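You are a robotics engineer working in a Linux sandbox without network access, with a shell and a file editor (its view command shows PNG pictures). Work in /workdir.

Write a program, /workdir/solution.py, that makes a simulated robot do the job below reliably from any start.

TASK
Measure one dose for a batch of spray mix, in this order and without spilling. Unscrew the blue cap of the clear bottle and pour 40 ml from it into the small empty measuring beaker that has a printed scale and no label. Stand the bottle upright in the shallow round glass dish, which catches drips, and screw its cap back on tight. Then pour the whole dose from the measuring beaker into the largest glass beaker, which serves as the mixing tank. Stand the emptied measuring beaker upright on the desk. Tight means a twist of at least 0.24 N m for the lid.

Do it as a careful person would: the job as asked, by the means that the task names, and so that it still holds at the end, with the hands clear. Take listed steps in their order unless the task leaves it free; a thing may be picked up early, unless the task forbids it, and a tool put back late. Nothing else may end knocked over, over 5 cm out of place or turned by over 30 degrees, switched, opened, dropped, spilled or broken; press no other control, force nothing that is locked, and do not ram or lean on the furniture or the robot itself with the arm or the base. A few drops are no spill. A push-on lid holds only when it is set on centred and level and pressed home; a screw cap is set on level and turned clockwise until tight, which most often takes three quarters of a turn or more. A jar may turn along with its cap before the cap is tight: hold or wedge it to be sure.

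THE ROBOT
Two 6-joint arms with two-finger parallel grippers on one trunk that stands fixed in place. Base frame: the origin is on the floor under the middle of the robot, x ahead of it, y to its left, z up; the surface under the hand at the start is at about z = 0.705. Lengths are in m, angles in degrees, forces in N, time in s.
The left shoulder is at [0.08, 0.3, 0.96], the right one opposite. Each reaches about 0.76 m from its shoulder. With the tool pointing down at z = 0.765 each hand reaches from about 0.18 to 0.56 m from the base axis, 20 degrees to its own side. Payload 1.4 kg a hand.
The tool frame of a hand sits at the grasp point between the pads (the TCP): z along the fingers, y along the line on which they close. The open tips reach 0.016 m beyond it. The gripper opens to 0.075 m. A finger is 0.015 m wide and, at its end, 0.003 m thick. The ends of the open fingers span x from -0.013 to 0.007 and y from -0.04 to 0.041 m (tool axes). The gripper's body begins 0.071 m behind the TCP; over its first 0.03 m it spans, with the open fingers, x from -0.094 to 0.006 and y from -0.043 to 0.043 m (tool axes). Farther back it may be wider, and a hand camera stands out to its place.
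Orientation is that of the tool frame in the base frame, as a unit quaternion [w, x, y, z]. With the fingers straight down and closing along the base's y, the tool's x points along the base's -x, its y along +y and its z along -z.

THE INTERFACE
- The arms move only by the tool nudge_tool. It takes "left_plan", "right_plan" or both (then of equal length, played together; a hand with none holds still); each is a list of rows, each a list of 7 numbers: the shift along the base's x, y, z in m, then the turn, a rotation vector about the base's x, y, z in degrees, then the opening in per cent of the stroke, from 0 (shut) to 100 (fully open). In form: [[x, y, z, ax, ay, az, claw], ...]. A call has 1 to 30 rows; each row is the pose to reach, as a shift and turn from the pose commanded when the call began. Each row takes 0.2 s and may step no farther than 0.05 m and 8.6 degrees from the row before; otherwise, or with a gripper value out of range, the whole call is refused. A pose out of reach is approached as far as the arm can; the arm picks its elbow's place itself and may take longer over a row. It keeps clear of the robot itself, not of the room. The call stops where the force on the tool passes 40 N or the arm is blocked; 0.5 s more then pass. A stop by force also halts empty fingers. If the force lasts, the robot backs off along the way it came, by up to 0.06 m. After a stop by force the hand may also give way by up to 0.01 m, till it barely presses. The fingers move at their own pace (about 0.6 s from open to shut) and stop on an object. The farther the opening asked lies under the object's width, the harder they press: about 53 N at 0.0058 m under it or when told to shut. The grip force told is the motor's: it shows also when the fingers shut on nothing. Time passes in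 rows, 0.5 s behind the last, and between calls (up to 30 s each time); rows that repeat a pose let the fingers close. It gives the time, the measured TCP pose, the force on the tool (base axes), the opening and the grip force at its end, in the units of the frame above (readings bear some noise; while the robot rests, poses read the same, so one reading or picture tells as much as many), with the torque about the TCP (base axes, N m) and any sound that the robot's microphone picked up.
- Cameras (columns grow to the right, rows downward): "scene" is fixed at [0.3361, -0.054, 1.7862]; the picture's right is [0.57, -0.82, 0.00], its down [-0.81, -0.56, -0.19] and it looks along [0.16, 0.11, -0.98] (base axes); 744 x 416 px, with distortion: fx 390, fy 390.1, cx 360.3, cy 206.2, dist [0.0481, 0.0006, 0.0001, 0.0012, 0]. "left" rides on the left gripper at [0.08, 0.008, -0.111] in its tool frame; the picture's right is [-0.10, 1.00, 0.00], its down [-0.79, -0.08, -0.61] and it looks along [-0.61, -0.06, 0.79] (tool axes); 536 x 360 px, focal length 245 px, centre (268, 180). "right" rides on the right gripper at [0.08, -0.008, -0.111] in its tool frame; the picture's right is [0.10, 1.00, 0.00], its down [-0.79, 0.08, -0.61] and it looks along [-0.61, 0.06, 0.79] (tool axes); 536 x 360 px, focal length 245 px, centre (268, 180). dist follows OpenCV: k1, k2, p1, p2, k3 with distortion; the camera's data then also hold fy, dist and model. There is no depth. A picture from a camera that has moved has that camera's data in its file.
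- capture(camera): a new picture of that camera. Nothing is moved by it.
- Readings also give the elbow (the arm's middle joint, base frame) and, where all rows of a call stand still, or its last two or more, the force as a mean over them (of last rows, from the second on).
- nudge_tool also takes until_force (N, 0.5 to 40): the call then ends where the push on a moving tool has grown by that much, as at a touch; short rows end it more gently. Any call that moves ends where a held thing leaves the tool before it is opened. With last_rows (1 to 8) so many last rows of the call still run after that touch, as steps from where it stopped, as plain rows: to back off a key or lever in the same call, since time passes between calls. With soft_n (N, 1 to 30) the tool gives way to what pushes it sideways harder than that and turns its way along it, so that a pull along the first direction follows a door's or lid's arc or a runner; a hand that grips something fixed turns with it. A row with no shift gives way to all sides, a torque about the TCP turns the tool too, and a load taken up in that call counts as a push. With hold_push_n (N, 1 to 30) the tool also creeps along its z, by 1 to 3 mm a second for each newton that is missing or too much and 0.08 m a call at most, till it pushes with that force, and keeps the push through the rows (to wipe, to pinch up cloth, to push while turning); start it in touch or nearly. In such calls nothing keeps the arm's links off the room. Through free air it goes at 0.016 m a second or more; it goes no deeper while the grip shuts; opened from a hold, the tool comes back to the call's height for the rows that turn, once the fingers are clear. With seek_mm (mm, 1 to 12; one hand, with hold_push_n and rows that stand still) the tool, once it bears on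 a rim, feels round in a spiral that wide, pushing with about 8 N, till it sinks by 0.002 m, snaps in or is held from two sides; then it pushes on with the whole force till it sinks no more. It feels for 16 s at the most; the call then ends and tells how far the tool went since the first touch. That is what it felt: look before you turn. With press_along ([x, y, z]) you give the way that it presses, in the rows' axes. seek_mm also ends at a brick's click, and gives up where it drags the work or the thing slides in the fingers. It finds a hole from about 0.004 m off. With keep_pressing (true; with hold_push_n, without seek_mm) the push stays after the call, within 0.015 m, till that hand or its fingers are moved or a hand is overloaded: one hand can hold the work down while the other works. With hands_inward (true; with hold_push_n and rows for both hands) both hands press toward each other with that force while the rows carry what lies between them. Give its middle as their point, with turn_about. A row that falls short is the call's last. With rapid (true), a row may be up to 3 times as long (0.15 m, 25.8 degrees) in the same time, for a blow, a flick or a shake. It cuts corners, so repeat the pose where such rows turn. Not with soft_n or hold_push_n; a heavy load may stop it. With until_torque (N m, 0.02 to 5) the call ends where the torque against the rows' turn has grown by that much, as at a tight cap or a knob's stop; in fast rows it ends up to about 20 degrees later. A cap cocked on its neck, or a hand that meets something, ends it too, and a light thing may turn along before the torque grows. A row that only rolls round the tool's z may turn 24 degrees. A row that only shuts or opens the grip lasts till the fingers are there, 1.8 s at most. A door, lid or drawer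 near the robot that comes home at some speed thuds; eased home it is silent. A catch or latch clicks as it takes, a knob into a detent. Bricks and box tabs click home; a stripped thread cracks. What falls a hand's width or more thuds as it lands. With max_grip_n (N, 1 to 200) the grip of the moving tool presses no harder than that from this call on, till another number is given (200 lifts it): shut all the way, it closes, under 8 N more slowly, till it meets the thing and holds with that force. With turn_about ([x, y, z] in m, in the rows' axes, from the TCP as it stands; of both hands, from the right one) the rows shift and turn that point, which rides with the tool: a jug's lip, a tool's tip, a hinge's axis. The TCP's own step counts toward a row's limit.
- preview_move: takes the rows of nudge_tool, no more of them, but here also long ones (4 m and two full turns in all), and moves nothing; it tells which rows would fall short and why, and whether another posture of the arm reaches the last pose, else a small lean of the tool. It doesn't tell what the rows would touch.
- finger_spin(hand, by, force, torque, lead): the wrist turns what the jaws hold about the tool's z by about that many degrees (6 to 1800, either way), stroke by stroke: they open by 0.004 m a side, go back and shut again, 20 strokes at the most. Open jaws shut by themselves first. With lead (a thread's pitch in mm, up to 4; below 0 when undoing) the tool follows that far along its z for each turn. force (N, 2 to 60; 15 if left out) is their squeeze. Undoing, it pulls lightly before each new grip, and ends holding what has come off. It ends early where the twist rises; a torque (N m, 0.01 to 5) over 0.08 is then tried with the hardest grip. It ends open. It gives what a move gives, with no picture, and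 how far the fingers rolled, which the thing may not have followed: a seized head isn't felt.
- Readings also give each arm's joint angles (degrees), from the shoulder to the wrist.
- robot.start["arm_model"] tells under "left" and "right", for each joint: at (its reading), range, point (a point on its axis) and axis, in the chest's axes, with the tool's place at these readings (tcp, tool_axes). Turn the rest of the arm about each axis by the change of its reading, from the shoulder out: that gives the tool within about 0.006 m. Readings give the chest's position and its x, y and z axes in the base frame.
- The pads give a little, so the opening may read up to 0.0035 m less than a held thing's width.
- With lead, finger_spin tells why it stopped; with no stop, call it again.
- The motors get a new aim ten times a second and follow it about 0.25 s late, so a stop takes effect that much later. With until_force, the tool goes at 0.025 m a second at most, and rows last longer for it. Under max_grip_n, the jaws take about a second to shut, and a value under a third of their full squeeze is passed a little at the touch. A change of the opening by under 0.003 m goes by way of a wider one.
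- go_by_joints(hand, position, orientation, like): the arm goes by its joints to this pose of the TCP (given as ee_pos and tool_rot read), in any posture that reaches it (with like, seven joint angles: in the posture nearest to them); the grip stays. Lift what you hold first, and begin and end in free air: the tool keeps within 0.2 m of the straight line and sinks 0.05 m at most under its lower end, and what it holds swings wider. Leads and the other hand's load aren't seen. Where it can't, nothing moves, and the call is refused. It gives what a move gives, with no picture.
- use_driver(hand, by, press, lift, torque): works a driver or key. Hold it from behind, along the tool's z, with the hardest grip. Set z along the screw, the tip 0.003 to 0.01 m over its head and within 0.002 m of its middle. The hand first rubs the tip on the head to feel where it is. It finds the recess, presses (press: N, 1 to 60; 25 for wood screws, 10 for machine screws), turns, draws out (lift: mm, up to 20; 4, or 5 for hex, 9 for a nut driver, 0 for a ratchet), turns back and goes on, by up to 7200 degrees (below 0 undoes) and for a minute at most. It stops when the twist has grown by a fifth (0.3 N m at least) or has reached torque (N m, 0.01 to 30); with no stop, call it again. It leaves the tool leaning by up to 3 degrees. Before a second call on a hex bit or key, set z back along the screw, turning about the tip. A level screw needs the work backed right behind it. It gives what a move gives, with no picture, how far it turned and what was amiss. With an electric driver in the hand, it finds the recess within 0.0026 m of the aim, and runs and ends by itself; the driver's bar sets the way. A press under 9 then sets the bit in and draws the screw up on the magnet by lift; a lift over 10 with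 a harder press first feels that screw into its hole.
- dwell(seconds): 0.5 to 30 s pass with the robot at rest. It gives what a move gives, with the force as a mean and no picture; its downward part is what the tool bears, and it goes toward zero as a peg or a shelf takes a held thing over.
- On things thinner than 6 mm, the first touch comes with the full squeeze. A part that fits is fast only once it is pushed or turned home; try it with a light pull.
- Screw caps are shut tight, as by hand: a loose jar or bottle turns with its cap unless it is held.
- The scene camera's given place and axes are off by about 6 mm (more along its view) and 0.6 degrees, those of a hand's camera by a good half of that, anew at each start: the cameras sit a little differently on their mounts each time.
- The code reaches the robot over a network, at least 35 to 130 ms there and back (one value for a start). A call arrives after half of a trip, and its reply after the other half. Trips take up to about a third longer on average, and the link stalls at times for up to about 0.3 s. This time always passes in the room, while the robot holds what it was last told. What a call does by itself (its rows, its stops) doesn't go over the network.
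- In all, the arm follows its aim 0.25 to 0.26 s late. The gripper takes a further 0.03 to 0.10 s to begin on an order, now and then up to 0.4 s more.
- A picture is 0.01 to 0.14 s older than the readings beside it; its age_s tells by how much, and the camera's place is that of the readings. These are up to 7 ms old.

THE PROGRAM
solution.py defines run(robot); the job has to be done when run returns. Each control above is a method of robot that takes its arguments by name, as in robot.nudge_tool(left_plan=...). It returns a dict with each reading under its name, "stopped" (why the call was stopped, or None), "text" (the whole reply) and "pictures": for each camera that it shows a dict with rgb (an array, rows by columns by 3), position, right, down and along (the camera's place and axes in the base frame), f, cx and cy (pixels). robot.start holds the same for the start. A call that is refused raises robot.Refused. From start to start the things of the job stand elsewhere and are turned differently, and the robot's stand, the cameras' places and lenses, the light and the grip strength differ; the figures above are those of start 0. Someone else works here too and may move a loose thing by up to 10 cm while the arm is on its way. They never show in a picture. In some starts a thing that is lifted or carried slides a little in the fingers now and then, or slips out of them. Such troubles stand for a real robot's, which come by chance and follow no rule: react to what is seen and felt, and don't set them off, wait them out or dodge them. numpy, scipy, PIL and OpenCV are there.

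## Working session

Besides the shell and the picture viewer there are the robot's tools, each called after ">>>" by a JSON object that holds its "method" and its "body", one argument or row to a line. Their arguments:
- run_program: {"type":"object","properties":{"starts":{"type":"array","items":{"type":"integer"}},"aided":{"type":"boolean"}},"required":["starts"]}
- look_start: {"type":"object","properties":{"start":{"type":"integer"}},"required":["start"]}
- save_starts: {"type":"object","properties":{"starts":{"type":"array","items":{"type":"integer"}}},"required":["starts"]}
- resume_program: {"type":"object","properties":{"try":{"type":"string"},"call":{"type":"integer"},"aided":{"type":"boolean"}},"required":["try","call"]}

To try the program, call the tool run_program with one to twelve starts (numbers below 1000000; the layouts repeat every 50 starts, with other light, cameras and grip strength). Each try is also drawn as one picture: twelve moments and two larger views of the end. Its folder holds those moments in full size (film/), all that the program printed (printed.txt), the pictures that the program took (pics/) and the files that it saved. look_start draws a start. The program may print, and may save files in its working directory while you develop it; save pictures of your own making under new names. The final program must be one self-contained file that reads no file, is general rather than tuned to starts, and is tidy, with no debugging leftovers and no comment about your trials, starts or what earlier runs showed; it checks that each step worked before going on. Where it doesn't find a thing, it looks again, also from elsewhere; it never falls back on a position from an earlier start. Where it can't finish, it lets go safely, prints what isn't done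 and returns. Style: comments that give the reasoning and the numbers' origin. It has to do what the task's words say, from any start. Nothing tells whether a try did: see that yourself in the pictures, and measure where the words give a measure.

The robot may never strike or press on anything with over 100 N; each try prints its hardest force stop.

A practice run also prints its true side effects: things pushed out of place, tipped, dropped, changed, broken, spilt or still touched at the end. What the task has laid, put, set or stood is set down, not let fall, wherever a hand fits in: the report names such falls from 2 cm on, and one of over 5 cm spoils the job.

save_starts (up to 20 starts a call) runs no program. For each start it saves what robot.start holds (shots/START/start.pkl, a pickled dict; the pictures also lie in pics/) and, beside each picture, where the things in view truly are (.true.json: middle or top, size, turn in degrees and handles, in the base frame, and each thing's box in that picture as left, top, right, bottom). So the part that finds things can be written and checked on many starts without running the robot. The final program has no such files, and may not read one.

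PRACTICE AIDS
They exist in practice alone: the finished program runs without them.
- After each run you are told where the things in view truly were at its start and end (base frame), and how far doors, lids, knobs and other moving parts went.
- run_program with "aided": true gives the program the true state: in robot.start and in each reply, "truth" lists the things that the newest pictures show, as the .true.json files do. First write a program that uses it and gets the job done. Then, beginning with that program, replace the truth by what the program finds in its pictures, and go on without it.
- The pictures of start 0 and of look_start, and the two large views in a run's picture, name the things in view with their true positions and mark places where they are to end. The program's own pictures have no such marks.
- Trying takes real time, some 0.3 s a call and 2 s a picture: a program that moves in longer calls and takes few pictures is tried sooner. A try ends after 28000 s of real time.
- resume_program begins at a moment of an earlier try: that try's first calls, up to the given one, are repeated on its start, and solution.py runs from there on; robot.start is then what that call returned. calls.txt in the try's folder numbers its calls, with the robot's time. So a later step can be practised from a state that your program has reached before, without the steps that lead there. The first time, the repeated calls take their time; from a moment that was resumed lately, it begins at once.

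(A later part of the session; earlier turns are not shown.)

```bash
cd /workdir; cmp solution.py dev/clean_026.py && echo same; wc -l src/*.py src_bak12b/*.py; diff -r src src_bak12b | head -300
```

```text
same
   185 src/p1_geometry.py
   558 src/p2_vision.py
   330 src/p3_motion.py
   102 src/p3b_dose.py
   931 src/p4_job.py
   185 src_bak12b/p1_geometry.py
   549 src_bak12b/p2_vision.py
   320 src_bak12b/p3_motion.py
   102 src_bak12b/p3b_dose.py
   931 src_bak12b/p4_job.py
  4193 total
diff -r src/p2_vision.py src_bak12b/p2_vision.py
146d145
<     "bottle from the side": dict(circles=[], wall=(0.0330, 0.008, 0.068), foot=0.031),
290c289
<     def bottle_axis(self, name, neck):
---
>     def bottle_axis(self, neck):
294c293
<             return self.score(name, neck - RING_HEIGHT * axis, axis) - 0.0003 * (angles @ angles)
---
>             return self.score("bottle", neck - RING_HEIGHT * axis, axis) - 0.0003 * (angles @ angles)
302,314c301,305
<     """Where the desk's pale top gives way to the brown floor and the dark robot, in the scene camera's picture.
< 
<     The robot may stand askew to the desk, so this gives the desk's axes too: inward and to the left.
<     """
<     middle, depths, edges = np.array([0.3, -0.05, DESK]), np.arange(-0.15, 0.15, 0.005), []
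<     for azimuth in range(-60, 61, 15):
<         axes = np.array([toward(azimuth), toward(azimuth + 90)])
<         strip = middle + np.stack(np.broadcast_arrays(depths[:, None], np.linspace(-0.2, 0.2, 41)), -1) @ axes
<         pale = sample(view.rgb[..., 2], view.pixels(strip))
<         mean, median = pale.mean(1), np.median(pale, axis=1)
<         front = middle @ axes[0] + depths[1 + np.argmax(median[2:] - median[:-2])]
<         edges.append(((mean[4:] - mean[:-4]).max(), axes, front))
<     return max(edges, key=lambda edge: edge[0])[1:]
---
>     """Where the desk's pale top gives way to the brown floor and the dark robot, in the scene camera's picture."""
>     xs = np.arange(0.15, 0.45, 0.005)
>     strip = np.stack(np.broadcast_arrays(xs[:, None], np.linspace(-0.25, 0.15, 41), DESK), -1)
>     pale = np.median(sample(view.rgb[..., 2], view.pixels(strip)), axis=1)
>     return xs[1 + np.argmax(pale[2:] - pale[:-2])]
diff -r src/p3_motion.py src_bak12b/p3_motion.py
235,245c235
<         # The desk's own axes, inward and to the left, and the work's bounds along them; the first look sets these.
<         self.axes, self.front, self.back, self.wall = np.eye(3)[:2], 0.25, 0.55, self.WALL_Y
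< 
<     def depth(self, p):
<         """How far behind the front edge a place lies."""
<         return p @ self.axes[0] - self.front
< 
<     def free_spots(self):
<         """Places before the robot that are well in from the edge and short of the other lab things."""
<         spots = [np.array([0.44 + x, y, DESK]) for x, y in grid(0.4, 0.02)]
<         return [spot for spot in spots if 0.05 < self.depth(spot) < self.back - self.front - 0.06]
---
>         self.front, self.back, self.wall = 0.25, 0.55, self.WALL_Y  # the work's bounds; the first look sets them
282c272
<             (x, y, z, r), (inward, leftward) = balls.T, self.axes @ balls[:, :3].T
---
>             x, y, z, r = balls.T
285,286c275,276
<                     (leftward - r).min() - self.wall,
<                     (np.maximum(self.back - inward, z - self.CLUTTER_TOP) - r).min() + 0.01,
---
>                     (y - r).min() - self.wall,
>                     (np.maximum(self.back - x, z - self.CLUTTER_TOP) - r).min() + 0.01,
diff -r src/p4_job.py src_bak12b/p4_job.py
60c60
<         arms, desk = (self.left, self.right), self.desk
---
>         arms = (self.left, self.right)
70c70
<         desk.axes, desk.front = front_edge(view)
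---
>         self.desk.front = front_edge(view)
75,77c75,77
<         inward, leftward = desk.axes @ np.transpose(list(self.feet.values()))
<         desk.back = max(self.feet["beaker"] @ desk.axes[0] + 0.15, inward.max() + 0.075)  # other things lie behind these
<         desk.wall = min(Desk.WALL_Y, leftward.min() - 0.28)
---
>         places = np.array(list(self.feet.values()))  # the rest of the desk's things are taken to begin behind these
>         self.desk.back = max(self.feet["beaker"][0] + 0.15, places[:, 0].max() + 0.075)
>         self.desk.wall = min(Desk.WALL_Y, places[:, 1].min() - 0.28)
85,87c85,86
<             reached = all(apart(foot, arm_base(hand)) < 0.75 for hand in hands) and self.desk.depth(foot) > -0.005
<             # The job's things are laid out before the rest, within 0.3 of the desk's edge.
<             return free and reached and (self.desk.depth(foot) < 0.33 if near is None else apart(foot, near) < 0.16)
---
>             reached = all(apart(foot, arm_base(hand)) < 0.7 for hand in hands) and foot[0] > self.desk.front - 0.005
>             return free and reached and (near is None or apart(foot, near) < SHOVE + 0.03)
91c90
<             places = [np.array([0.5 + x, y, DESK]) for x, y in grid(0.6, 0.04) if abs(x) < 0.3]
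---
>             places = [np.array([0.46 + x, y, DESK]) for x, y in grid(0.6, 0.04) if abs(x) < 0.26]
95c94
<             plain = np.median(sample(colour, view.pixels([at for at in places if 0 < self.desk.depth(at) < 0.4])))
---
>             plain = np.median(sample(colour, view.pixels([place for place in places if place[0] > self.desk.front])))
129,130c128
<             ahead = np.array([0.45, 0.0, DESK])
<             self.feet[name] = spot = ahead + np.array([x - desk.depth(ahead), y]) @ desk.axes
---
>             self.feet[name] = spot = np.array([desk.front + x, y, DESK])
329c327
<         for spot in [usual, here] + desk.free_spots():
---
>         for spot in [usual, here] + [np.array([0.44 + x, y - 0.1, DESK]) for x, y in grid(0.28, 0.02)]:
331c329
<             if reach < self.cap_reach and (spot is here or desk.depth(spot) > 0.05):
---
>             if reach < self.cap_reach and (spot is here or desk.front + 0.05 < spot[0] < desk.back - 0.06):
883c881,883
<             options = [(0.05 * apart(at, here), (at, bearing(arm.hand, at) + offset)) for at in desk.free_spots()]
---
>             spots = [np.array([x, y, DESK]) for x in np.arange(desk.front + 0.06, desk.back - 0.06, 0.03)
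>                      for y in np.arange(-0.4, 0.4, 0.03)]
>             options = [(0.05 * apart(spot, here), (spot, bearing(arm.hand, spot) + offset)) for spot in spots]
```

```bash
cd /workdir; sed -n 1,330p src/p4_job.py
```

```text
# --------------------------------------------------------------------------------------------------- job

# The right hand holds the bottle's body from the side, its camera above, looking down on neck and desk. The
# wrist can do that only with the fingers turned well to the left of the arm's bearing.
BOTTLE_LEAN, BOTTLE_GRIP_HEIGHT, BOTTLE_OFFSET = 56.0, 0.066, 68.0
BOTTLE_OFFSETS = (68, 64, 61, 58, 75, 52, 85, 45, 95, 35, 110)  # others to choose from where things are in the way
# The left hand takes the cap from the other side, its camera below and level with the neck. A stroke is as
# long as it can swing beside the right hand, and between strokes it opens by 10 mm a side.
CAP_LEAN, CAP_STROKE, CAP_GRIP_RISE, CAP_CLAW = 45.0, 50.0, 0.004, 72.0
CAP_TIP = 12.0  # as it is set on; the hand's own droop takes 2 to 7 degrees off that
CAP_TORQUE = 0.45  # N m, about twice what counts as tight
BEAKER_LEAN, BEAKER_GRIP_HEIGHT = 55.0, 0.046  # under its flare, and with the camera clear of the desk
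TANK_HEIGHT = STACKS["tank"][0][1]
CARRY_HEIGHT = 0.035  # clears the dish, sag included, and is no long fall
DISH_FLOOR = 0.004
GOOD_FIT = {"beaker": 0.33, "tank": 0.33, "dish": 0.24}  # a little over what chance matches score in a wide search
SHOVE = 0.13  # someone may have moved a thing by 0.1, and the cameras disagree by the rest


class Job:
    """The steps. Each can be begun anew from wherever a trouble has left things.

    A planning step weighs poses by their room in m; the small factors turn lesser wishes into such room.
    """

    def __init__(self, robot):
        self.robot, self.readings = robot, dict(robot.start)
        self.left, self.right = (Arm(robot, hand, self.readings) for hand in SIDE)
        self.desk = Desk({"left": self.left, "right": self.right})
        self.feet = self.desk.feet
        self.capped, self.in_dish = True, False
        self.station = None  # where both hands work on the cap: spot, right heading, first left heading
        self.cap_reach = 0.66  # how far from its base the left arm is trusted to work on the cap
        self.seat = None  # as the cap came off: the left tool's turn, and the arms' disagreement about the ring
        self.screwed = 0.0  # how far the cap has been turned since it was set on
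        self.dish_home = None  # the bottle's foot and the right heading when it was stood in the dish
        self.beaker_arm = self.left
        self.beaker_home = None  # the same for the measuring beaker and its hand, and that hand's plumb there
        self.dose = 0.0
        self.blind = []  # camera places from which the thing sought did not show
        self.lost = None  # how a vessel slipped from a hand, until it has been looked for

    # ------------------------------------------------------------------------------------------- finding

    @staticmethod
    def aside(arm):
        """A pose in which the arm hides nothing of the work from the scene camera."""
        side = SIDE[arm.hand]
        if arm.holds_vessel:
            foot = on_desk(arm_base(arm.hand) + 0.36 * toward(-22 * side)) + 0.15 * UP  # higher than any of the things
            return arm.held.standing(foot, -22 * side + BOTTLE_OFFSET * (arm.held.name == "bottle"))
        return np.array([0.19, -0.40 * side, 0.93]), tool_frame(-35 * side, 0)

    def scene(self):
        return View(self.robot.capture(camera="scene")["pictures"]["scene"])

    def survey(self):
        """Takes both arms out of the way, finds the four things from above and sees where the hand cameras sit."""
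        arms, desk = (self.left, self.right), self.desk
        starts = [arm.pose for arm in arms]
        paths = [[blend(arm.pose, self.aside(arm), share) for share in np.linspace(0.1, 1, 10)] for arm in arms]
        plans = {arm.hand + "_plan": arm.rows(path, arm.pose) for arm, path in zip(arms, paths)}
        reply = self.robot.nudge_tool(**plans)
        for arm, start, path in zip(arms, starts, paths):
            arm.book(reply, start, path[-1])
            picture = self.robot.capture(camera=arm.hand)["pictures"][arm.hand]
            arm.camera = camera_place(arm.hand, [self.robot.start["pictures"][arm.hand], picture])
        view = self.scene()
        desk.axes, desk.front = front_edge(view)
        self.feet.clear()
        for name in ("bottle", "dish", "tank", "beaker"):
            found = self.sightings(view, name)
            self.feet[name] = found[0] if found else self.search_by_hand(name)
        inward, leftward = desk.axes @ np.transpose(list(self.feet.values()))
        desk.back = max(self.feet["beaker"] @ desk.axes[0] + 0.15, inward.max() + 0.075)  # other things lie behind these
        desk.wall = min(Desk.WALL_Y, leftward.min() - 0.28)

    def sightings(self, view, name, near=None):
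        """Where the scene camera shows a thing within the hands' reach; near an earlier place, if it has one."""
        def possible(foot):
            others = [(other, at) for other, at in self.feet.items() if other != name and near is None]
            free = all(apart(foot, at) > STACKS[other][0][0] + 0.5 * STACKS[name][0][0] for other, at in others)
            hands = {"tank": ["left"], "beaker": ["left", "right"]}.get(name, ["right"])
            reached = all(apart(foot, arm_base(hand)) < 0.75 for hand in hands) and self.desk.depth(foot) > -0.005
            # The job's things are laid out before the rest, within 0.3 of the desk's edge.
            return free and reached and (self.desk.depth(foot) < 0.33 if near is None else apart(foot, near) < 0.16)
        if name == "bottle" and self.capped:
            found = blue_blobs(view, DESK + MOUTH_HEIGHT)
        else:
            places = [np.array([0.5 + x, y, DESK]) for x, y in grid(0.6, 0.04) if abs(x) < 0.3]
            found = Lines(view).from_above(name, [place for place in places if possible(place)])
            # Seen from above, an empty beaker has the desk's colour, and one with a sample in it hasn't.
            colour = cv2.blur(tint(view.rgb), (5, 5))
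            plain = np.median(sample(colour, view.pixels([at for at in places if 0 < self.desk.depth(at) < 0.4])))
            found = [foot for foot in found if name != "beaker" or
                     sample(colour, view.pixels([foot, foot + 0.015 * UP, foot + 0.03 * UP])).min() > plain - 0.1]
        return [on_desk(foot) for foot in found if possible(foot)]

    def find_from_above(self, view, name, near=None):
        found = self.sightings(view, name, near)
        if not found:
            raise Trouble(f"the {name} is not to be seen")
        self.feet[name] = found[0]

    def clear_view(self, seeker=None):
        """Takes the arms out of the scene camera's way; one that holds a vessel goes only if it is the seeker."""
        for arm in sorted((self.left, self.right), key=lambda arm: arm is not seeker):
            if (arm is seeker or not arm.holds_vessel) and apart(arm.pose[0], self.aside(arm)[0]) > 0.03:
                self.desk.travel(arm, self.aside(arm))

    def glance(self, *names):
        """Notes where these things stand now, as far as the scene camera has them in view."""
        view = self.scene()
        for name in names:
            self.feet[name] = (self.sightings(view, name, self.feet[name]) + [self.feet[name]])[0]

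    def look_again(self, arm, name, known):
        """Looks from above around where a thing was last known to be."""
        self.clear_view(arm)
        self.feet[name] = known
        self.glance(name)

    def search_by_hand(self, name):
        """Looks the desk over patch by patch with an empty hand's camera, from above the tallest of the things."""
        arm, desk = self.left if name in ("tank", "beaker") else self.right, self.desk
        sight = unit(np.array([0.0, -0.4, 1.0])) @ CAMERA_AXES[arm.hand]  # to a part of the picture beyond the fingers
        for x, y in itertools.product((0.2, 0.08), {"beaker": (0.0,), "tank": (0.12, 0.28)}.get(name, (-0.15, -0.33))):
            ahead = np.array([0.45, 0.0, DESK])
            self.feet[name] = spot = ahead + np.array([x - desk.depth(ahead), y]) @ desk.axes
            turns = [tool_frame(heading, lean) for heading in range(0, 360, 30) for lean in (-15, -35, -55)]
            poses = [(spot - R @ (distance * sight + arm.camera), R) for R in turns for distance in (0.34, 0.4)]
            pose = roomiest([(0.1 * (pose[0][2] - DESK - 0.17), pose) for pose in poses if pose[0][2] > DESK + 0.17],
                            lambda pose: desk.room(arm, [pose], desk.posts(), desk.other_arm(arm)))
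            if pose is not None:
                desk.travel(arm, pose)
                arm.wait(1.1)
                seen = self.see_bottle(arm.look()) if name == "bottle" else self.see_glass(arm.look(), name)
                desk.travel(arm, self.aside(arm))
                if seen is not None:
                    return on_desk(seen[0])
        raise Trouble(f"the {name} is not to be seen")

    def see_glass(self, view, name, radius=SHOVE, hidden=False):
        """A glass thing in a hand's picture, or None: the point plumb under its rim's middle, and its axis."""
        lines, height = Lines(view, hidden), OUTLINES[name]["circles"][0][1]
        least = GOOD_FIT[name] - 0.04 * (radius < 0.03)
        others = [at for other, at in self.feet.items() if other not in (name, "bottle", "beaker")]
        shape = "beaker with dose" if name == "beaker" and self.dose > DOSE - 4 else name
        fits = [lines.find(shape, self.feet[name], min(0.03, radius))]
        if radius > 0.03 and fits[0][0] < least + 0.12:
            score, foot, axis = lines.find(shape, self.feet[name], radius)
            fits.append((score - 0.07, foot, axis))  # a wide search meets better chance matches
        for score, foot, axis in sorted(fits, key=lambda fit: -fit[0]):
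            foot = foot + height * (axis - UP)
            near = abs(foot[2] - DESK) < 0.045 and apart(foot, self.feet[name]) < SHOVE + 0.03
            if score > least and near and all(apart(foot, at) > 0.04 for at in others):
                return foot, axis
        return None

    def see_neck(self, view, radius):
        """The middle of the bottle's ring as the right hand's camera shows it from above, or None."""
        near = self.feet["bottle"] + RING_HEIGHT * UP
        if not self.capped:
            return fit_ring(view, near, radius)[0]
        cap = fit_cap(view, near + CAP_TIGHT * UP, radius)
        return None if cap is None else cap - CAP_TIGHT * UP

    def see_bottle(self, view):
        neck = self.see_neck(view, SHOVE)
        return None if neck is None else (neck - RING_HEIGHT * UP, UP)

    def stale(self, pose):
        """The dislike of looking once more from near where nothing showed."""
        camera = pose[0] + pose[1] @ CAMERA_PLACE["left"]
        return sum(max(0.0, 0.02 - 0.17 * np.linalg.norm(camera - old)) for old in self.blind)

    def approach(self, arm, name, plan, see):
        """Goes to where the plan looks at a thing from, until it is seen where the plan took it to be.

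        plan() gives a choice that begins with that pose, see(view) the thing's foot and axis or None.
        """
        known = self.feet[name]
        for _ in range(5):
            choice = plan()
            if choice is None:
                self.look_again(arm, name, known)
                raise Trouble(f"the {arm.hand} hand has no room at the {name}")
            self.desk.travel(arm, choice[0])
            arm.settle(choice[0], 0.008, 1)
            arm.wait(1.1)  # the soft links swing on after the motors have stopped
            view = arm.look()
            seen = see(view)
            if seen is None:
                self.blind.append(view.position)
                self.look_again(arm, name, known)
                continue
            self.blind.clear()
            moved, self.feet[name] = apart(seen[0], self.feet[name]), seen[0]
            if moved < 0.04:
                return choice, view, seen[1]
        raise Trouble(f"the {arm.hand} hand's camera does not find the {name}")

    # ------------------------------------------------------------------------------------------ carrying

    @staticmethod
    def raise_load(arm):
        if arm.held_point()[2] < DESK + 0.6 * CARRY_HEIGHT:
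            arm.lift(CARRY_HEIGHT)

    def carry(self, arm, spot, heading):
        """Brings the held thing upright over a spot."""
        self.raise_load(arm)
        goal = arm.held.standing(on_desk(spot) + CARRY_HEIGHT * UP, heading)
        self.desk.travel(arm, goal)
        arm.settle(goal, 0.004, 2)

    def put_down(self, arm, surface=DESK):
        arm.lower_to_touch(arm.pose[0][2] + surface - arm.held_point()[2])
        self.feet[arm.held.name] = arm.held_point()

    def let_go(self, arm):
        """Opens the hand round a thing that stands, and draws it up clear of it."""
        name = arm.held.name
        self.feet[name] = arm.held_point()
        arm.relax(0.004)
        arm.open()
        self.withdraw(arm, name)

    def withdraw(self, arm, name):
        """The open fingers go up and, as far as room and reach call for it, back along the thing's sides."""
        p, R = arm.pose
        posts, other = self.desk.posts(ignore=[name]), self.desk.other_arm(arm)
        clear = max(self.feet[name][2] + STACKS[name][-1][1] + 0.05 - p[2], 0.025)
        for up, backs, within in ((0.025, (0.0, 0.02, 0.04), 0.006), (clear, (0.02, 0.04, 0.06), 0.015)):
            options = [(0.15 * back, (p + up * UP - back * toward(arm.heading), R)) for back in backs]
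            pose = roomiest(options, lambda pose: self.desk.room(arm, [pose], posts, other), least=-0.02)
            arm.settle(pose or options[-1][1], within, 2, 2 * within)

    # ---------------------------------------------------------------------------------------- the bottle

    @staticmethod
    def bottle_headings(foot):
        return [(0.0002 * abs(offset - BOTTLE_OFFSET), bearing("right", foot) + offset) for offset in BOTTLE_OFFSETS]

    def bottle_grip(self, heading, height=BOTTLE_GRIP_HEIGHT):
        """The pads' middle is 3 mm short of the TCP."""
        return self.feet["bottle"] + height * UP + 0.003 * toward(heading), tool_frame(heading, BOTTLE_LEAN, True)

    def take_bottle(self):
        """The open fingers have 4 mm to spare on each side, so they come down over the neck, aimed thrice more."""
        right = self.right
        if right.held:
            return

        def plan():
            posts, other = self.desk.posts(ignore=["bottle"]), self.desk.other_arm(right)
            options = [(dislike + self.stale(self.bottle_grip(h, 0.2)), h)
                       for dislike, h in self.bottle_headings(self.feet["bottle"])]
            heading = roomiest(options, lambda h: self.desk.room(
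                right, [self.bottle_grip(h, z) for z in (BOTTLE_GRIP_HEIGHT, 0.13, 0.2)], posts, other, STROKE))
            return None if heading is None else (self.bottle_grip(heading, 0.2), heading)
        (_, heading), view, _ = self.approach(right, "bottle", plan, self.see_bottle)
        neck = self.feet["bottle"] + RING_HEIGHT * UP
        self.feet["bottle"] = right.set_plumb(Lines(view).bottle_axis(neck), neck) - RING_HEIGHT * UP
        self.grip_bottle(heading, (0.135, 0.105, BOTTLE_GRIP_HEIGHT))

    def grip_bottle(self, heading, heights):
        """Looks at the neck from each of the heights, and shuts the hand where it was last seen."""
        right = self.right
        for height in heights:
            right.settle(self.bottle_grip(heading, height), 0.002, 2, 0.015)
            neck = self.see_neck(right.look(), 0.015)
            if neck is None:
                raise Trouble("the bottle is not under the right hand")
            self.feet["bottle"] = neck - RING_HEIGHT * UP
        right.settle(self.bottle_grip(heading), 0.003, 2)
        right.shut_on("bottle", self.feet["bottle"])
        self.check_bottle_in_hand(standing=True)

    def check_bottle_in_hand(self, standing=False):
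        """Sees where the neck is in the hand. A bottle that slid in the air has turned between the pads."""
        right, held = self.right, self.right.held
        self.feet["bottle"] = right.held_point()
        if self.capped:
            neck = self.see_neck(right.look(), 0.03)
        else:
            neck, _ = fit_ring(right.look(), right.held_point(RING_HEIGHT), 0.025, right.pose[1] @ held.axis)
        if neck is None:
            raise Trouble("the bottle's neck does not show in the right hand")
        p, R = right.pose
        if not standing:
            pads = held.foot - (held.foot @ held.axis) * held.axis
            held.axis = unit((neck - p) @ R - pads)
        held.foot = (neck - p) @ R - RING_HEIGHT * held.axis
        self.feet["bottle"] = right.held_point()

    def straighten_bottle(self):
        """The bottle may have tipped or slid in the fingers; let go, it stands straight and is gripped as at first."""
        right = self.right
        self.feet["bottle"] = right.held_point()
        right.relax(0.004)
        right.open()
        self.grip_bottle(right.heading, (BOTTLE_GRIP_HEIGHT,))

    # ------------------------------------------------------------------------------------------- the cap

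    @staticmethod
    def cap_grip(cap, heading):
        return cap + CAP_GRIP_RISE * UP, tool_frame(heading, CAP_LEAN)

    @staticmethod
    def slide_stops(start, end, count):
        """Feet and headings along a straight way; the fingers keep their angle to the arm's bearing."""
        offsets = np.linspace(*(heading - bearing("right", foot) for foot, heading in (start, end)), count + 1)[1:]
        feet = start[0] + np.linspace(0, 1, count + 1)[1:, None] * flat(end[0] - start[0])
        return [(foot, bearing("right", foot) + offset) for foot, offset in zip(feet, offsets)]

    def plan_station(self):
        """A spot near the dish that both hands work at well; with the bottle in it, one that it can be slid to.

        The cap goes back on best where it came off, as the arms' errors are then the same.
        """
        left, right, desk = self.left, self.right, self.desk
        here, dish = on_desk(right.held_point()), on_desk(self.feet["dish"])
        usual = self.station[0] if self.station else here
        posts = desk.posts(ignore=["dish"] if self.in_dish else [])
        options, plans = [], {}
        for spot in [usual, here] + desk.free_spots():
            reach = apart(spot, arm_base("left"))
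```

```bash
cd /workdir; sed -n 330,640p src/p4_job.py
```

```text
            reach = apart(spot, arm_base("left"))
            if reach < self.cap_reach and (spot is here or desk.depth(spot) > 0.05):
                dislike = 0.03 * apart(spot, dish) + 0.15 * max(0.0, reach - 0.57)
                options.append((dislike + 0.004 * (apart(spot, usual) > 0.005), spot))

        def room(spot):
            way = here + np.linspace(0.1, 1, 10)[:, None] * (spot - here) if self.in_dish else spot[None]
            gap = gap_to_posts(np.c_[way, np.full(len(way), STACKS["dish"][0][0])], posts)
            if gap < 0.012:
                return gap - 0.012
            best = -1.0
            for offset in (80, 68, 92, 58):
                end = spot, bearing("right", spot) + offset
                stops = self.slide_stops((here, right.heading), end, 3) if self.in_dish else [end]
                poses = [right.held.standing(*stop) for stop in stops]
                holding = min(gap, desk.room(right, poses, posts, NOTHING))
                for sweep in (-45, -38, -52, -60) if holding > max(0.0, best) + 0.003 else ():
                    first = bearing("left", spot) + sweep
                    cap = spot + (RING_HEIGHT + CAP_TIGHT) * UP
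                    strokes = [self.cap_grip(cap, first + CAP_STROKE * k / 2) for k in range(3)]
                    setting = strokes[2][0], tool_frame(first + CAP_STROKE, CAP_LEAN + CAP_TIP)
                    # At long reach the left hand is read up to 25 mm farther out than it is.
                    spare = desk.balls(left, self.cap_grip(cap + 0.025 * toward(first - sweep), first))[1]
                    beside = desk.room(left, strokes + [setting, raised(setting, 0.05)], posts,
                                       desk.balls(right, poses[-1])[0], 0.055)
                    value = min(holding, 0.005 + min(spare, beside))
                    if value > best + 0.003:
                        best, plans[tuple(spot)] = value, (*end, first)
                    if best > 0.027:
                        return best
            return best
        spot = roomiest(options, room)
        if spot is None:
            raise Trouble("there is no spot at which both hands can work on the cap")
        self.station = plans[tuple(spot)]

    @staticmethod
    def see_cap(view, near, radius, axis=UP):
        cap = cap_from_side(view, near, radius, axis)
        if cap is None:
            raise Trouble("the left hand's camera does not find the cap")
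        return cap

    def grip_cap(self, cap, heading):
        """Brings the left hand round the cap by sight, as its readings hide the joints' backlash, and shuts it."""
        left = self.left
        for _ in range(5):
            cap = self.see_cap(left.look(), cap, 0.045)
            goal = self.cap_grip(cap, heading)
            miss = np.linalg.norm(goal[0] - left.pose[0])
            if miss < 0.003:
                break
            if self.desk.balls(left, goal)[1] < 0.003:
                self.cap_reach = apart(self.station[0], arm_base("left")) - 0.03
                raise Trouble("the cap is at the end of the left arm's reach")
            left.settle(goal, 0.002, 2)
        if miss > 0.008:
            raise Trouble("the left hand does not come to rest round the cap")
        left.shut_on("cap", cap - 0.008 * UP)

    def reach_for_cap(self, heading):
        left, cap = self.left, self.right.held_point(RING_HEIGHT + CAP_TIGHT)
        before = self.cap_grip(cap + 0.035 * (UP - toward(heading)), heading)
        self.desk.travel(left, before)
        left.settle(before, 0.003, 2)
        left.wait(0.9)
        self.grip_cap(cap, heading)

    def twist(self, angle, end, pace=7.5, **options):
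        """Turns the left hand about the upright while its TCP goes to end; tells whether that was stopped."""
        p, R = self.left.pose
        shares = np.linspace(0, 1, int(np.ceil(abs(angle) / pace)) + 1)[1:]
        return self.left.play([(p + share * (end - p), turn(UP, share * angle) @ R) for share in shares], **options)

    def regrip_cap(self, heading):
        """The way back is in two halves, as the hand may sink when its joints come free."""
        left = self.left
        cap, home = left.held_point(0.008), left.pose[0]
        left.open(CAP_CLAW)
        for share in (0.4, 1.0):
            self.twist(share * (heading - left.heading), home, 8.4)
        self.grip_cap(cap, heading)

    def uncap(self):
        """The right hand holds the bottle on the desk, as it would else turn with its cap."""
        right = self.right
        if not self.capped:
            return
        self.take_bottle()
        self.plan_station()
        spot, heading, first = self.station
        if apart(spot, right.held_point()) > 0.005 or abs(heading - right.heading) > 6:
            self.carry(right, spot, heading)
            self.put_down(right)
            self.straighten_bottle()
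        self.reach_for_cap(first)
        self.unscrew(first)

    def unscrew(self, first):
        """Every stroke ends where the first began, so that the bottle is not drawn aside little by little."""
        left = self.left
        home = left.pose[0]
        for stroke in range(1, 15):
            self.twist(CAP_STROKE, np.r_[home[:2], left.pose[0][2] + 0.0005])
            # The thread runs for three quarters of a turn or more. From then on a light pull shows if it is free.
            if stroke * CAP_STROKE >= 300 and self.pull_cap():
                return
            self.regrip_cap(first)
        raise Trouble("the cap does not come off")

    def pull_cap(self):
        """Notes how the cap rests on the neck and lifts it; tells whether it has come off."""
        left = self.left
        view = left.look()
        cap = self.see_cap(view, left.held_point(0.008), 0.015)
        ring, _ = fit_ring(view, cap - CAP_LOOSE * UP, 0.005, cap=(cap, UP))
        if ring is None or np.linalg.norm(cap - CAP_LOOSE * UP - ring) > 0.004:
            ring = cap - CAP_LOOSE * UP
        (p, R), rest, offset = left.pose, cap - ring, ring - self.right.held_point(RING_HEIGHT)
        left.held = Held("cap", (p, R), cap - 0.008 * UP)
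        left.shift(0.03 * UP, 0.008)
        ring, _ = fit_ring(left.look(), ring, 0.02, cap=(left.held_point(0.008), UP))
        if ring is None or (left.held_point(0.008) - ring - rest)[2] < 0.005:
            left.shift(-0.03 * UP, 0.01)
            return False
        self.capped, self.seat = False, (R, offset)
        left.settle((p + 0.03 * UP, R), 0.004, 2)
        left.shift(0.02 * UP - 0.04 * toward(left.heading), 0.025)
        return True

    def seat_cap(self):
        """Sets the cap on the neck; gives how far under the hand its command has got in pressing it on.

        The cap has a millimetre of play, less than the camera errs in range. But a hand that is held up gives way
        at its wrist and slides outward. So the cap lands short with its near edge low, and slides till that hooks.
        """
        left, (level, offset), heading = self.left, self.seat, self.station[2] + CAP_STROKE
        level = turn(UP, heading - azimuth_of(level[:, 2])) @ level
        R = turn(toward(heading - 90), CAP_TIP) @ level
        ring = self.right.held_point(RING_HEIGHT) + offset

        def off_seat(radius):
            """The cap's height over its seat, and the shift that would bring it onto the neck's axis."""
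            nonlocal ring
            view, cap_axis = left.look(), left.pose[1] @ left.held.axis
            cap = cap_from_side(view, left.held_point(0.008), 0.015, cap_axis)
            if cap is None:  # the fingers still have it where it was seen last
                cap = left.held_point(0.008)
            left.held.foot = left.held.foot + (cap - left.held_point(0.008)) @ left.pose[1]
            ring, axis = fit_ring(view, ring, radius, cap=(cap, cap_axis))
            if ring is None:
                raise Trouble("the left hand's camera does not find the bottle's neck")
            along = (cap - ring) @ axis
            return along - CAP_LOOSE, flat(ring + along * axis - cap)
        above = ring + (CAP_LOOSE + 0.045) * UP - R @ (left.held.foot + 0.008 * left.held.axis), R
        self.desk.travel(left, above)
        for short in (0.005, 0.007, 0.007, 0.003):
            left.settle(above, 0.004, 2)
            left.wait(0.9)
            # Short steps, each aimed anew: joints that keep moving one way have no backlash.
            for _ in range(14):
                height, across = off_seat(0.035)
                across = across - short * toward(heading)
                miss = np.linalg.norm(across)
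                # The cap's skirt meets the neck 9 mm above its seat, so it comes down to that within a funnel.
                if miss < (0.004 if height < 0.011 else 0.002) and height < 0.016:
                    break
                funnel = 0.013 + np.clip(1.5 * (miss - 0.002), 0.0, 0.012)
                down = np.clip(height - funnel, -0.012 if funnel > 0.016 else 0.0, 0.008)
                left.play([(left.pose[0] + across * (height > 0.008) - down * UP, R)])
            above, pressed = raised(left.pose, 0.025), 0.0
            while miss < 0.004 and height > 0.005 and pressed < 0.024:  # some 7 N with these soft joints
                pressed += left.press(np.clip(height + 0.002, 0.006, 0.014))
                height, across = off_seat(0.015)
            if height < 0.005 and np.linalg.norm(across) < 0.008:
                pressed += left.press(max(0.002, 0.012 - pressed), level @ R.T)
                if off_seat(0.015)[0] < 0.005:
                    return pressed
            left.shift(pressed * UP)
        raise Trouble("the cap does not go over the neck")

    def screw_tight(self, heading, pressed):
        """Tight is where a second grip, too, meets the torque at once."""
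        left, right = self.left, self.right
        home, stopped = left.pose[0], False
        for _ in range(16):
            before, stopped_before = left.heading - right.heading, stopped
            pace = 7.5 if self.screwed < 170 else 4.0  # slower where it may get tight, as a stop comes late
            end = np.r_[home[:2], left.pose[0][2] - 0.0015]
            stopped = self.twist(-CAP_STROKE, end, pace, may_stop=True, until_torque=CAP_TORQUE)
            turned = before - (left.heading - right.heading)
            self.screwed += turned
            if stopped and stopped_before and turned < 22:
                return
            if pressed > 0.004 and not stopped:  # the thread has caught; still pressing, the open hand would sink
                left.shift(pressed * UP)
            pressed = 0.0
            self.regrip_cap(heading)
        raise Trouble("the cap turns without getting tight")

    def recap(self):
        """Slides the bottle in its dish to where the left hand reaches it, sets the cap on and screws it tight."""
        left = self.left
        self.take_bottle()
        self.plan_station()
        spot, heading, first = self.station
        self.slide_dish(spot, heading)
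        self.straighten_bottle()
        pressed = 0.0
        if left.held:
            pressed = self.seat_cap()
            self.capped, self.screwed = True, 0.0
        else:
            self.reach_for_cap(first + CAP_STROKE)
        self.screw_tight(first + CAP_STROKE, pressed)
        if self.screwed < 200:  # the thread is longer than that
            self.regrip_cap(first)
            self.unscrew(first)
            raise Trouble("the cap jammed on the neck and was taken off again")
        left.open()
        self.withdraw(left, "bottle")

    # ------------------------------------------------------------------------------------------ the dish

    def stand_in_dish(self):
        """Finds the dish with the camera of the hand that carries the bottle, and lowers the bottle into it."""
        right, desk = self.right, self.desk
        if self.in_dish:
            return
        self.take_bottle()

        def plan():
            dish, posts = on_desk(self.feet["dish"]), desk.posts(ignore=["dish"])
            heading = roomiest(self.bottle_headings(dish), lambda h: desk.room(
                right, [right.held.standing(dish + z * UP, h) for z in (DISH_FLOOR, CARRY_HEIGHT)], posts, NOTHING))
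            if heading is None:
                return None
            # From here the camera has the dish in view beside the bottle.
            posts, other = desk.posts(), desk.other_arm(right)
            options = [(0.0002 * abs(abs(side) - 60) + 0.05 * (z - 0.05) + 0.15 * (0.17 - distance),
                        right.held.standing(dish - distance * toward(heading + side) + z * UP, heading))
                       for side in (-75, -60, -45, 45, 60, 75) for distance in (0.17, 0.14, 0.11) for z in (0.05, 0.1)]
            pose = roomiest([(dislike + self.stale(pose), pose) for dislike, pose in options],
                            lambda pose: desk.room(right, [pose], posts, other))
            return None if pose is None else (pose, heading)
        self.raise_load(right)
        (_, heading), _, _ = self.approach(right, "dish", plan, lambda view: self.see_glass(view, "dish"))
        self.check_bottle_in_hand()
        for _ in range(2):
            # The bottle has 9 mm to spare on each side; the dish shows through it as long as it hangs above.
            above = right.held.standing(self.feet["dish"] + 0.03 * UP, heading)
            desk.travel(right, above)
            right.settle(above, 0.003, 2)
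            seen = self.see_glass(right.look(), "dish", 0.02)
            if seen is None:
                raise Trouble("the dish is not under the bottle")
            self.feet["dish"] = seen[0]
            if apart(seen[0], right.held_point()) < 0.008:
                break
        inward = -0.002 * toward(bearing("right", self.feet["dish"]))  # the hand drifts outward as it sinks
        right.settle(right.held.standing(self.feet["dish"] + inward + 0.025 * UP, heading), 0.002, 2)
        self.put_down(right, self.feet["dish"][2] + DISH_FLOOR)
        # Its rounded heel may have caught on the rim. Stirred under 2 N more, it slips in.
        p, R = right.pose
        right.play([(p + 0.007 * (toward(azimuth) * (azimuth < 720) - UP), R) for azimuth in range(0, 721, 60)])
        self.in_dish, self.dish_home = True, self.dish_home or (right.held_point(), right.heading)

    def slide_dish(self, spot, heading):
        """Slides the bottle, which takes its dish along and turns it. It bears on the desk only lightly."""
        right = self.right
        start, level = (right.held_point(), right.heading), right.pose[0][2]
        count = int(np.ceil(max(apart(spot, start[0]) / 0.05, abs(heading - start[1]) / 15, 1)))
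        stops = self.slide_stops(start, (spot, heading), count)
        for stop in stops + stops[-1:]:
            p, R = right.held.standing(*stop)
            level = min(level, right.pose[0][2])  # a hand that rises would lift the bottle over the rim
            right.follow([(np.r_[p[:2], level - 0.001], R)], 0.01, 4.0)
            self.feet["dish"] = self.feet["bottle"] = right.held_point()

    def return_dish(self):
        """Slides bottle and dish back as they came, lets go, and sees from above that they stand there together."""
        right, home = self.right, self.dish_home[0]
        self.desk.travel(self.left, self.aside(self.left))
        self.stand_in_dish()
        self.take_bottle()
        self.straighten_bottle()
        self.slide_dish(*self.dish_home)
        self.let_go(right)
        self.desk.travel(right, self.aside(right))
        view = self.scene()
        self.find_from_above(view, "bottle", home)
        # From above the dish shows only while it is empty; it would have been left along the way that it was slid.
        longest = apart(home, self.station[0]) + 0.22
        empty = [foot for foot in self.sightings(view, "dish")
                 if apart(foot, home) + apart(foot, self.station[0]) < longest]
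        if empty:
            self.in_dish, self.feet["dish"] = False, empty[0]
            raise Trouble("the bottle has left its dish")
        self.feet["dish"] = self.feet["bottle"]
        if apart(self.feet["bottle"], home) > 0.04:
            raise Trouble("the bottle is not where the dish belongs")

    # ------------------------------------------------------------------------------------------ the dose

    def plan_pour(self):
        """Where the left camera sees both the neck and the liquid, and how the right hand tips the bottle."""
        left, right, desk = self.left, self.right, self.desk
        foot = on_desk(self.feet["beaker"])
        rim, posts, beside = foot + Gauge.RIM_HEIGHT * UP, desk.posts(), desk.posts(ignore=["beaker"])
        wanted = np.vstack([circle(rim, UP, 0.032, 6), circle(foot, UP, 0.028, 6), rim + 0.055 * UP])
        # From 35 degrees above, the desk is the liquid's background; from close by, a millilitre is most of a pixel.
```

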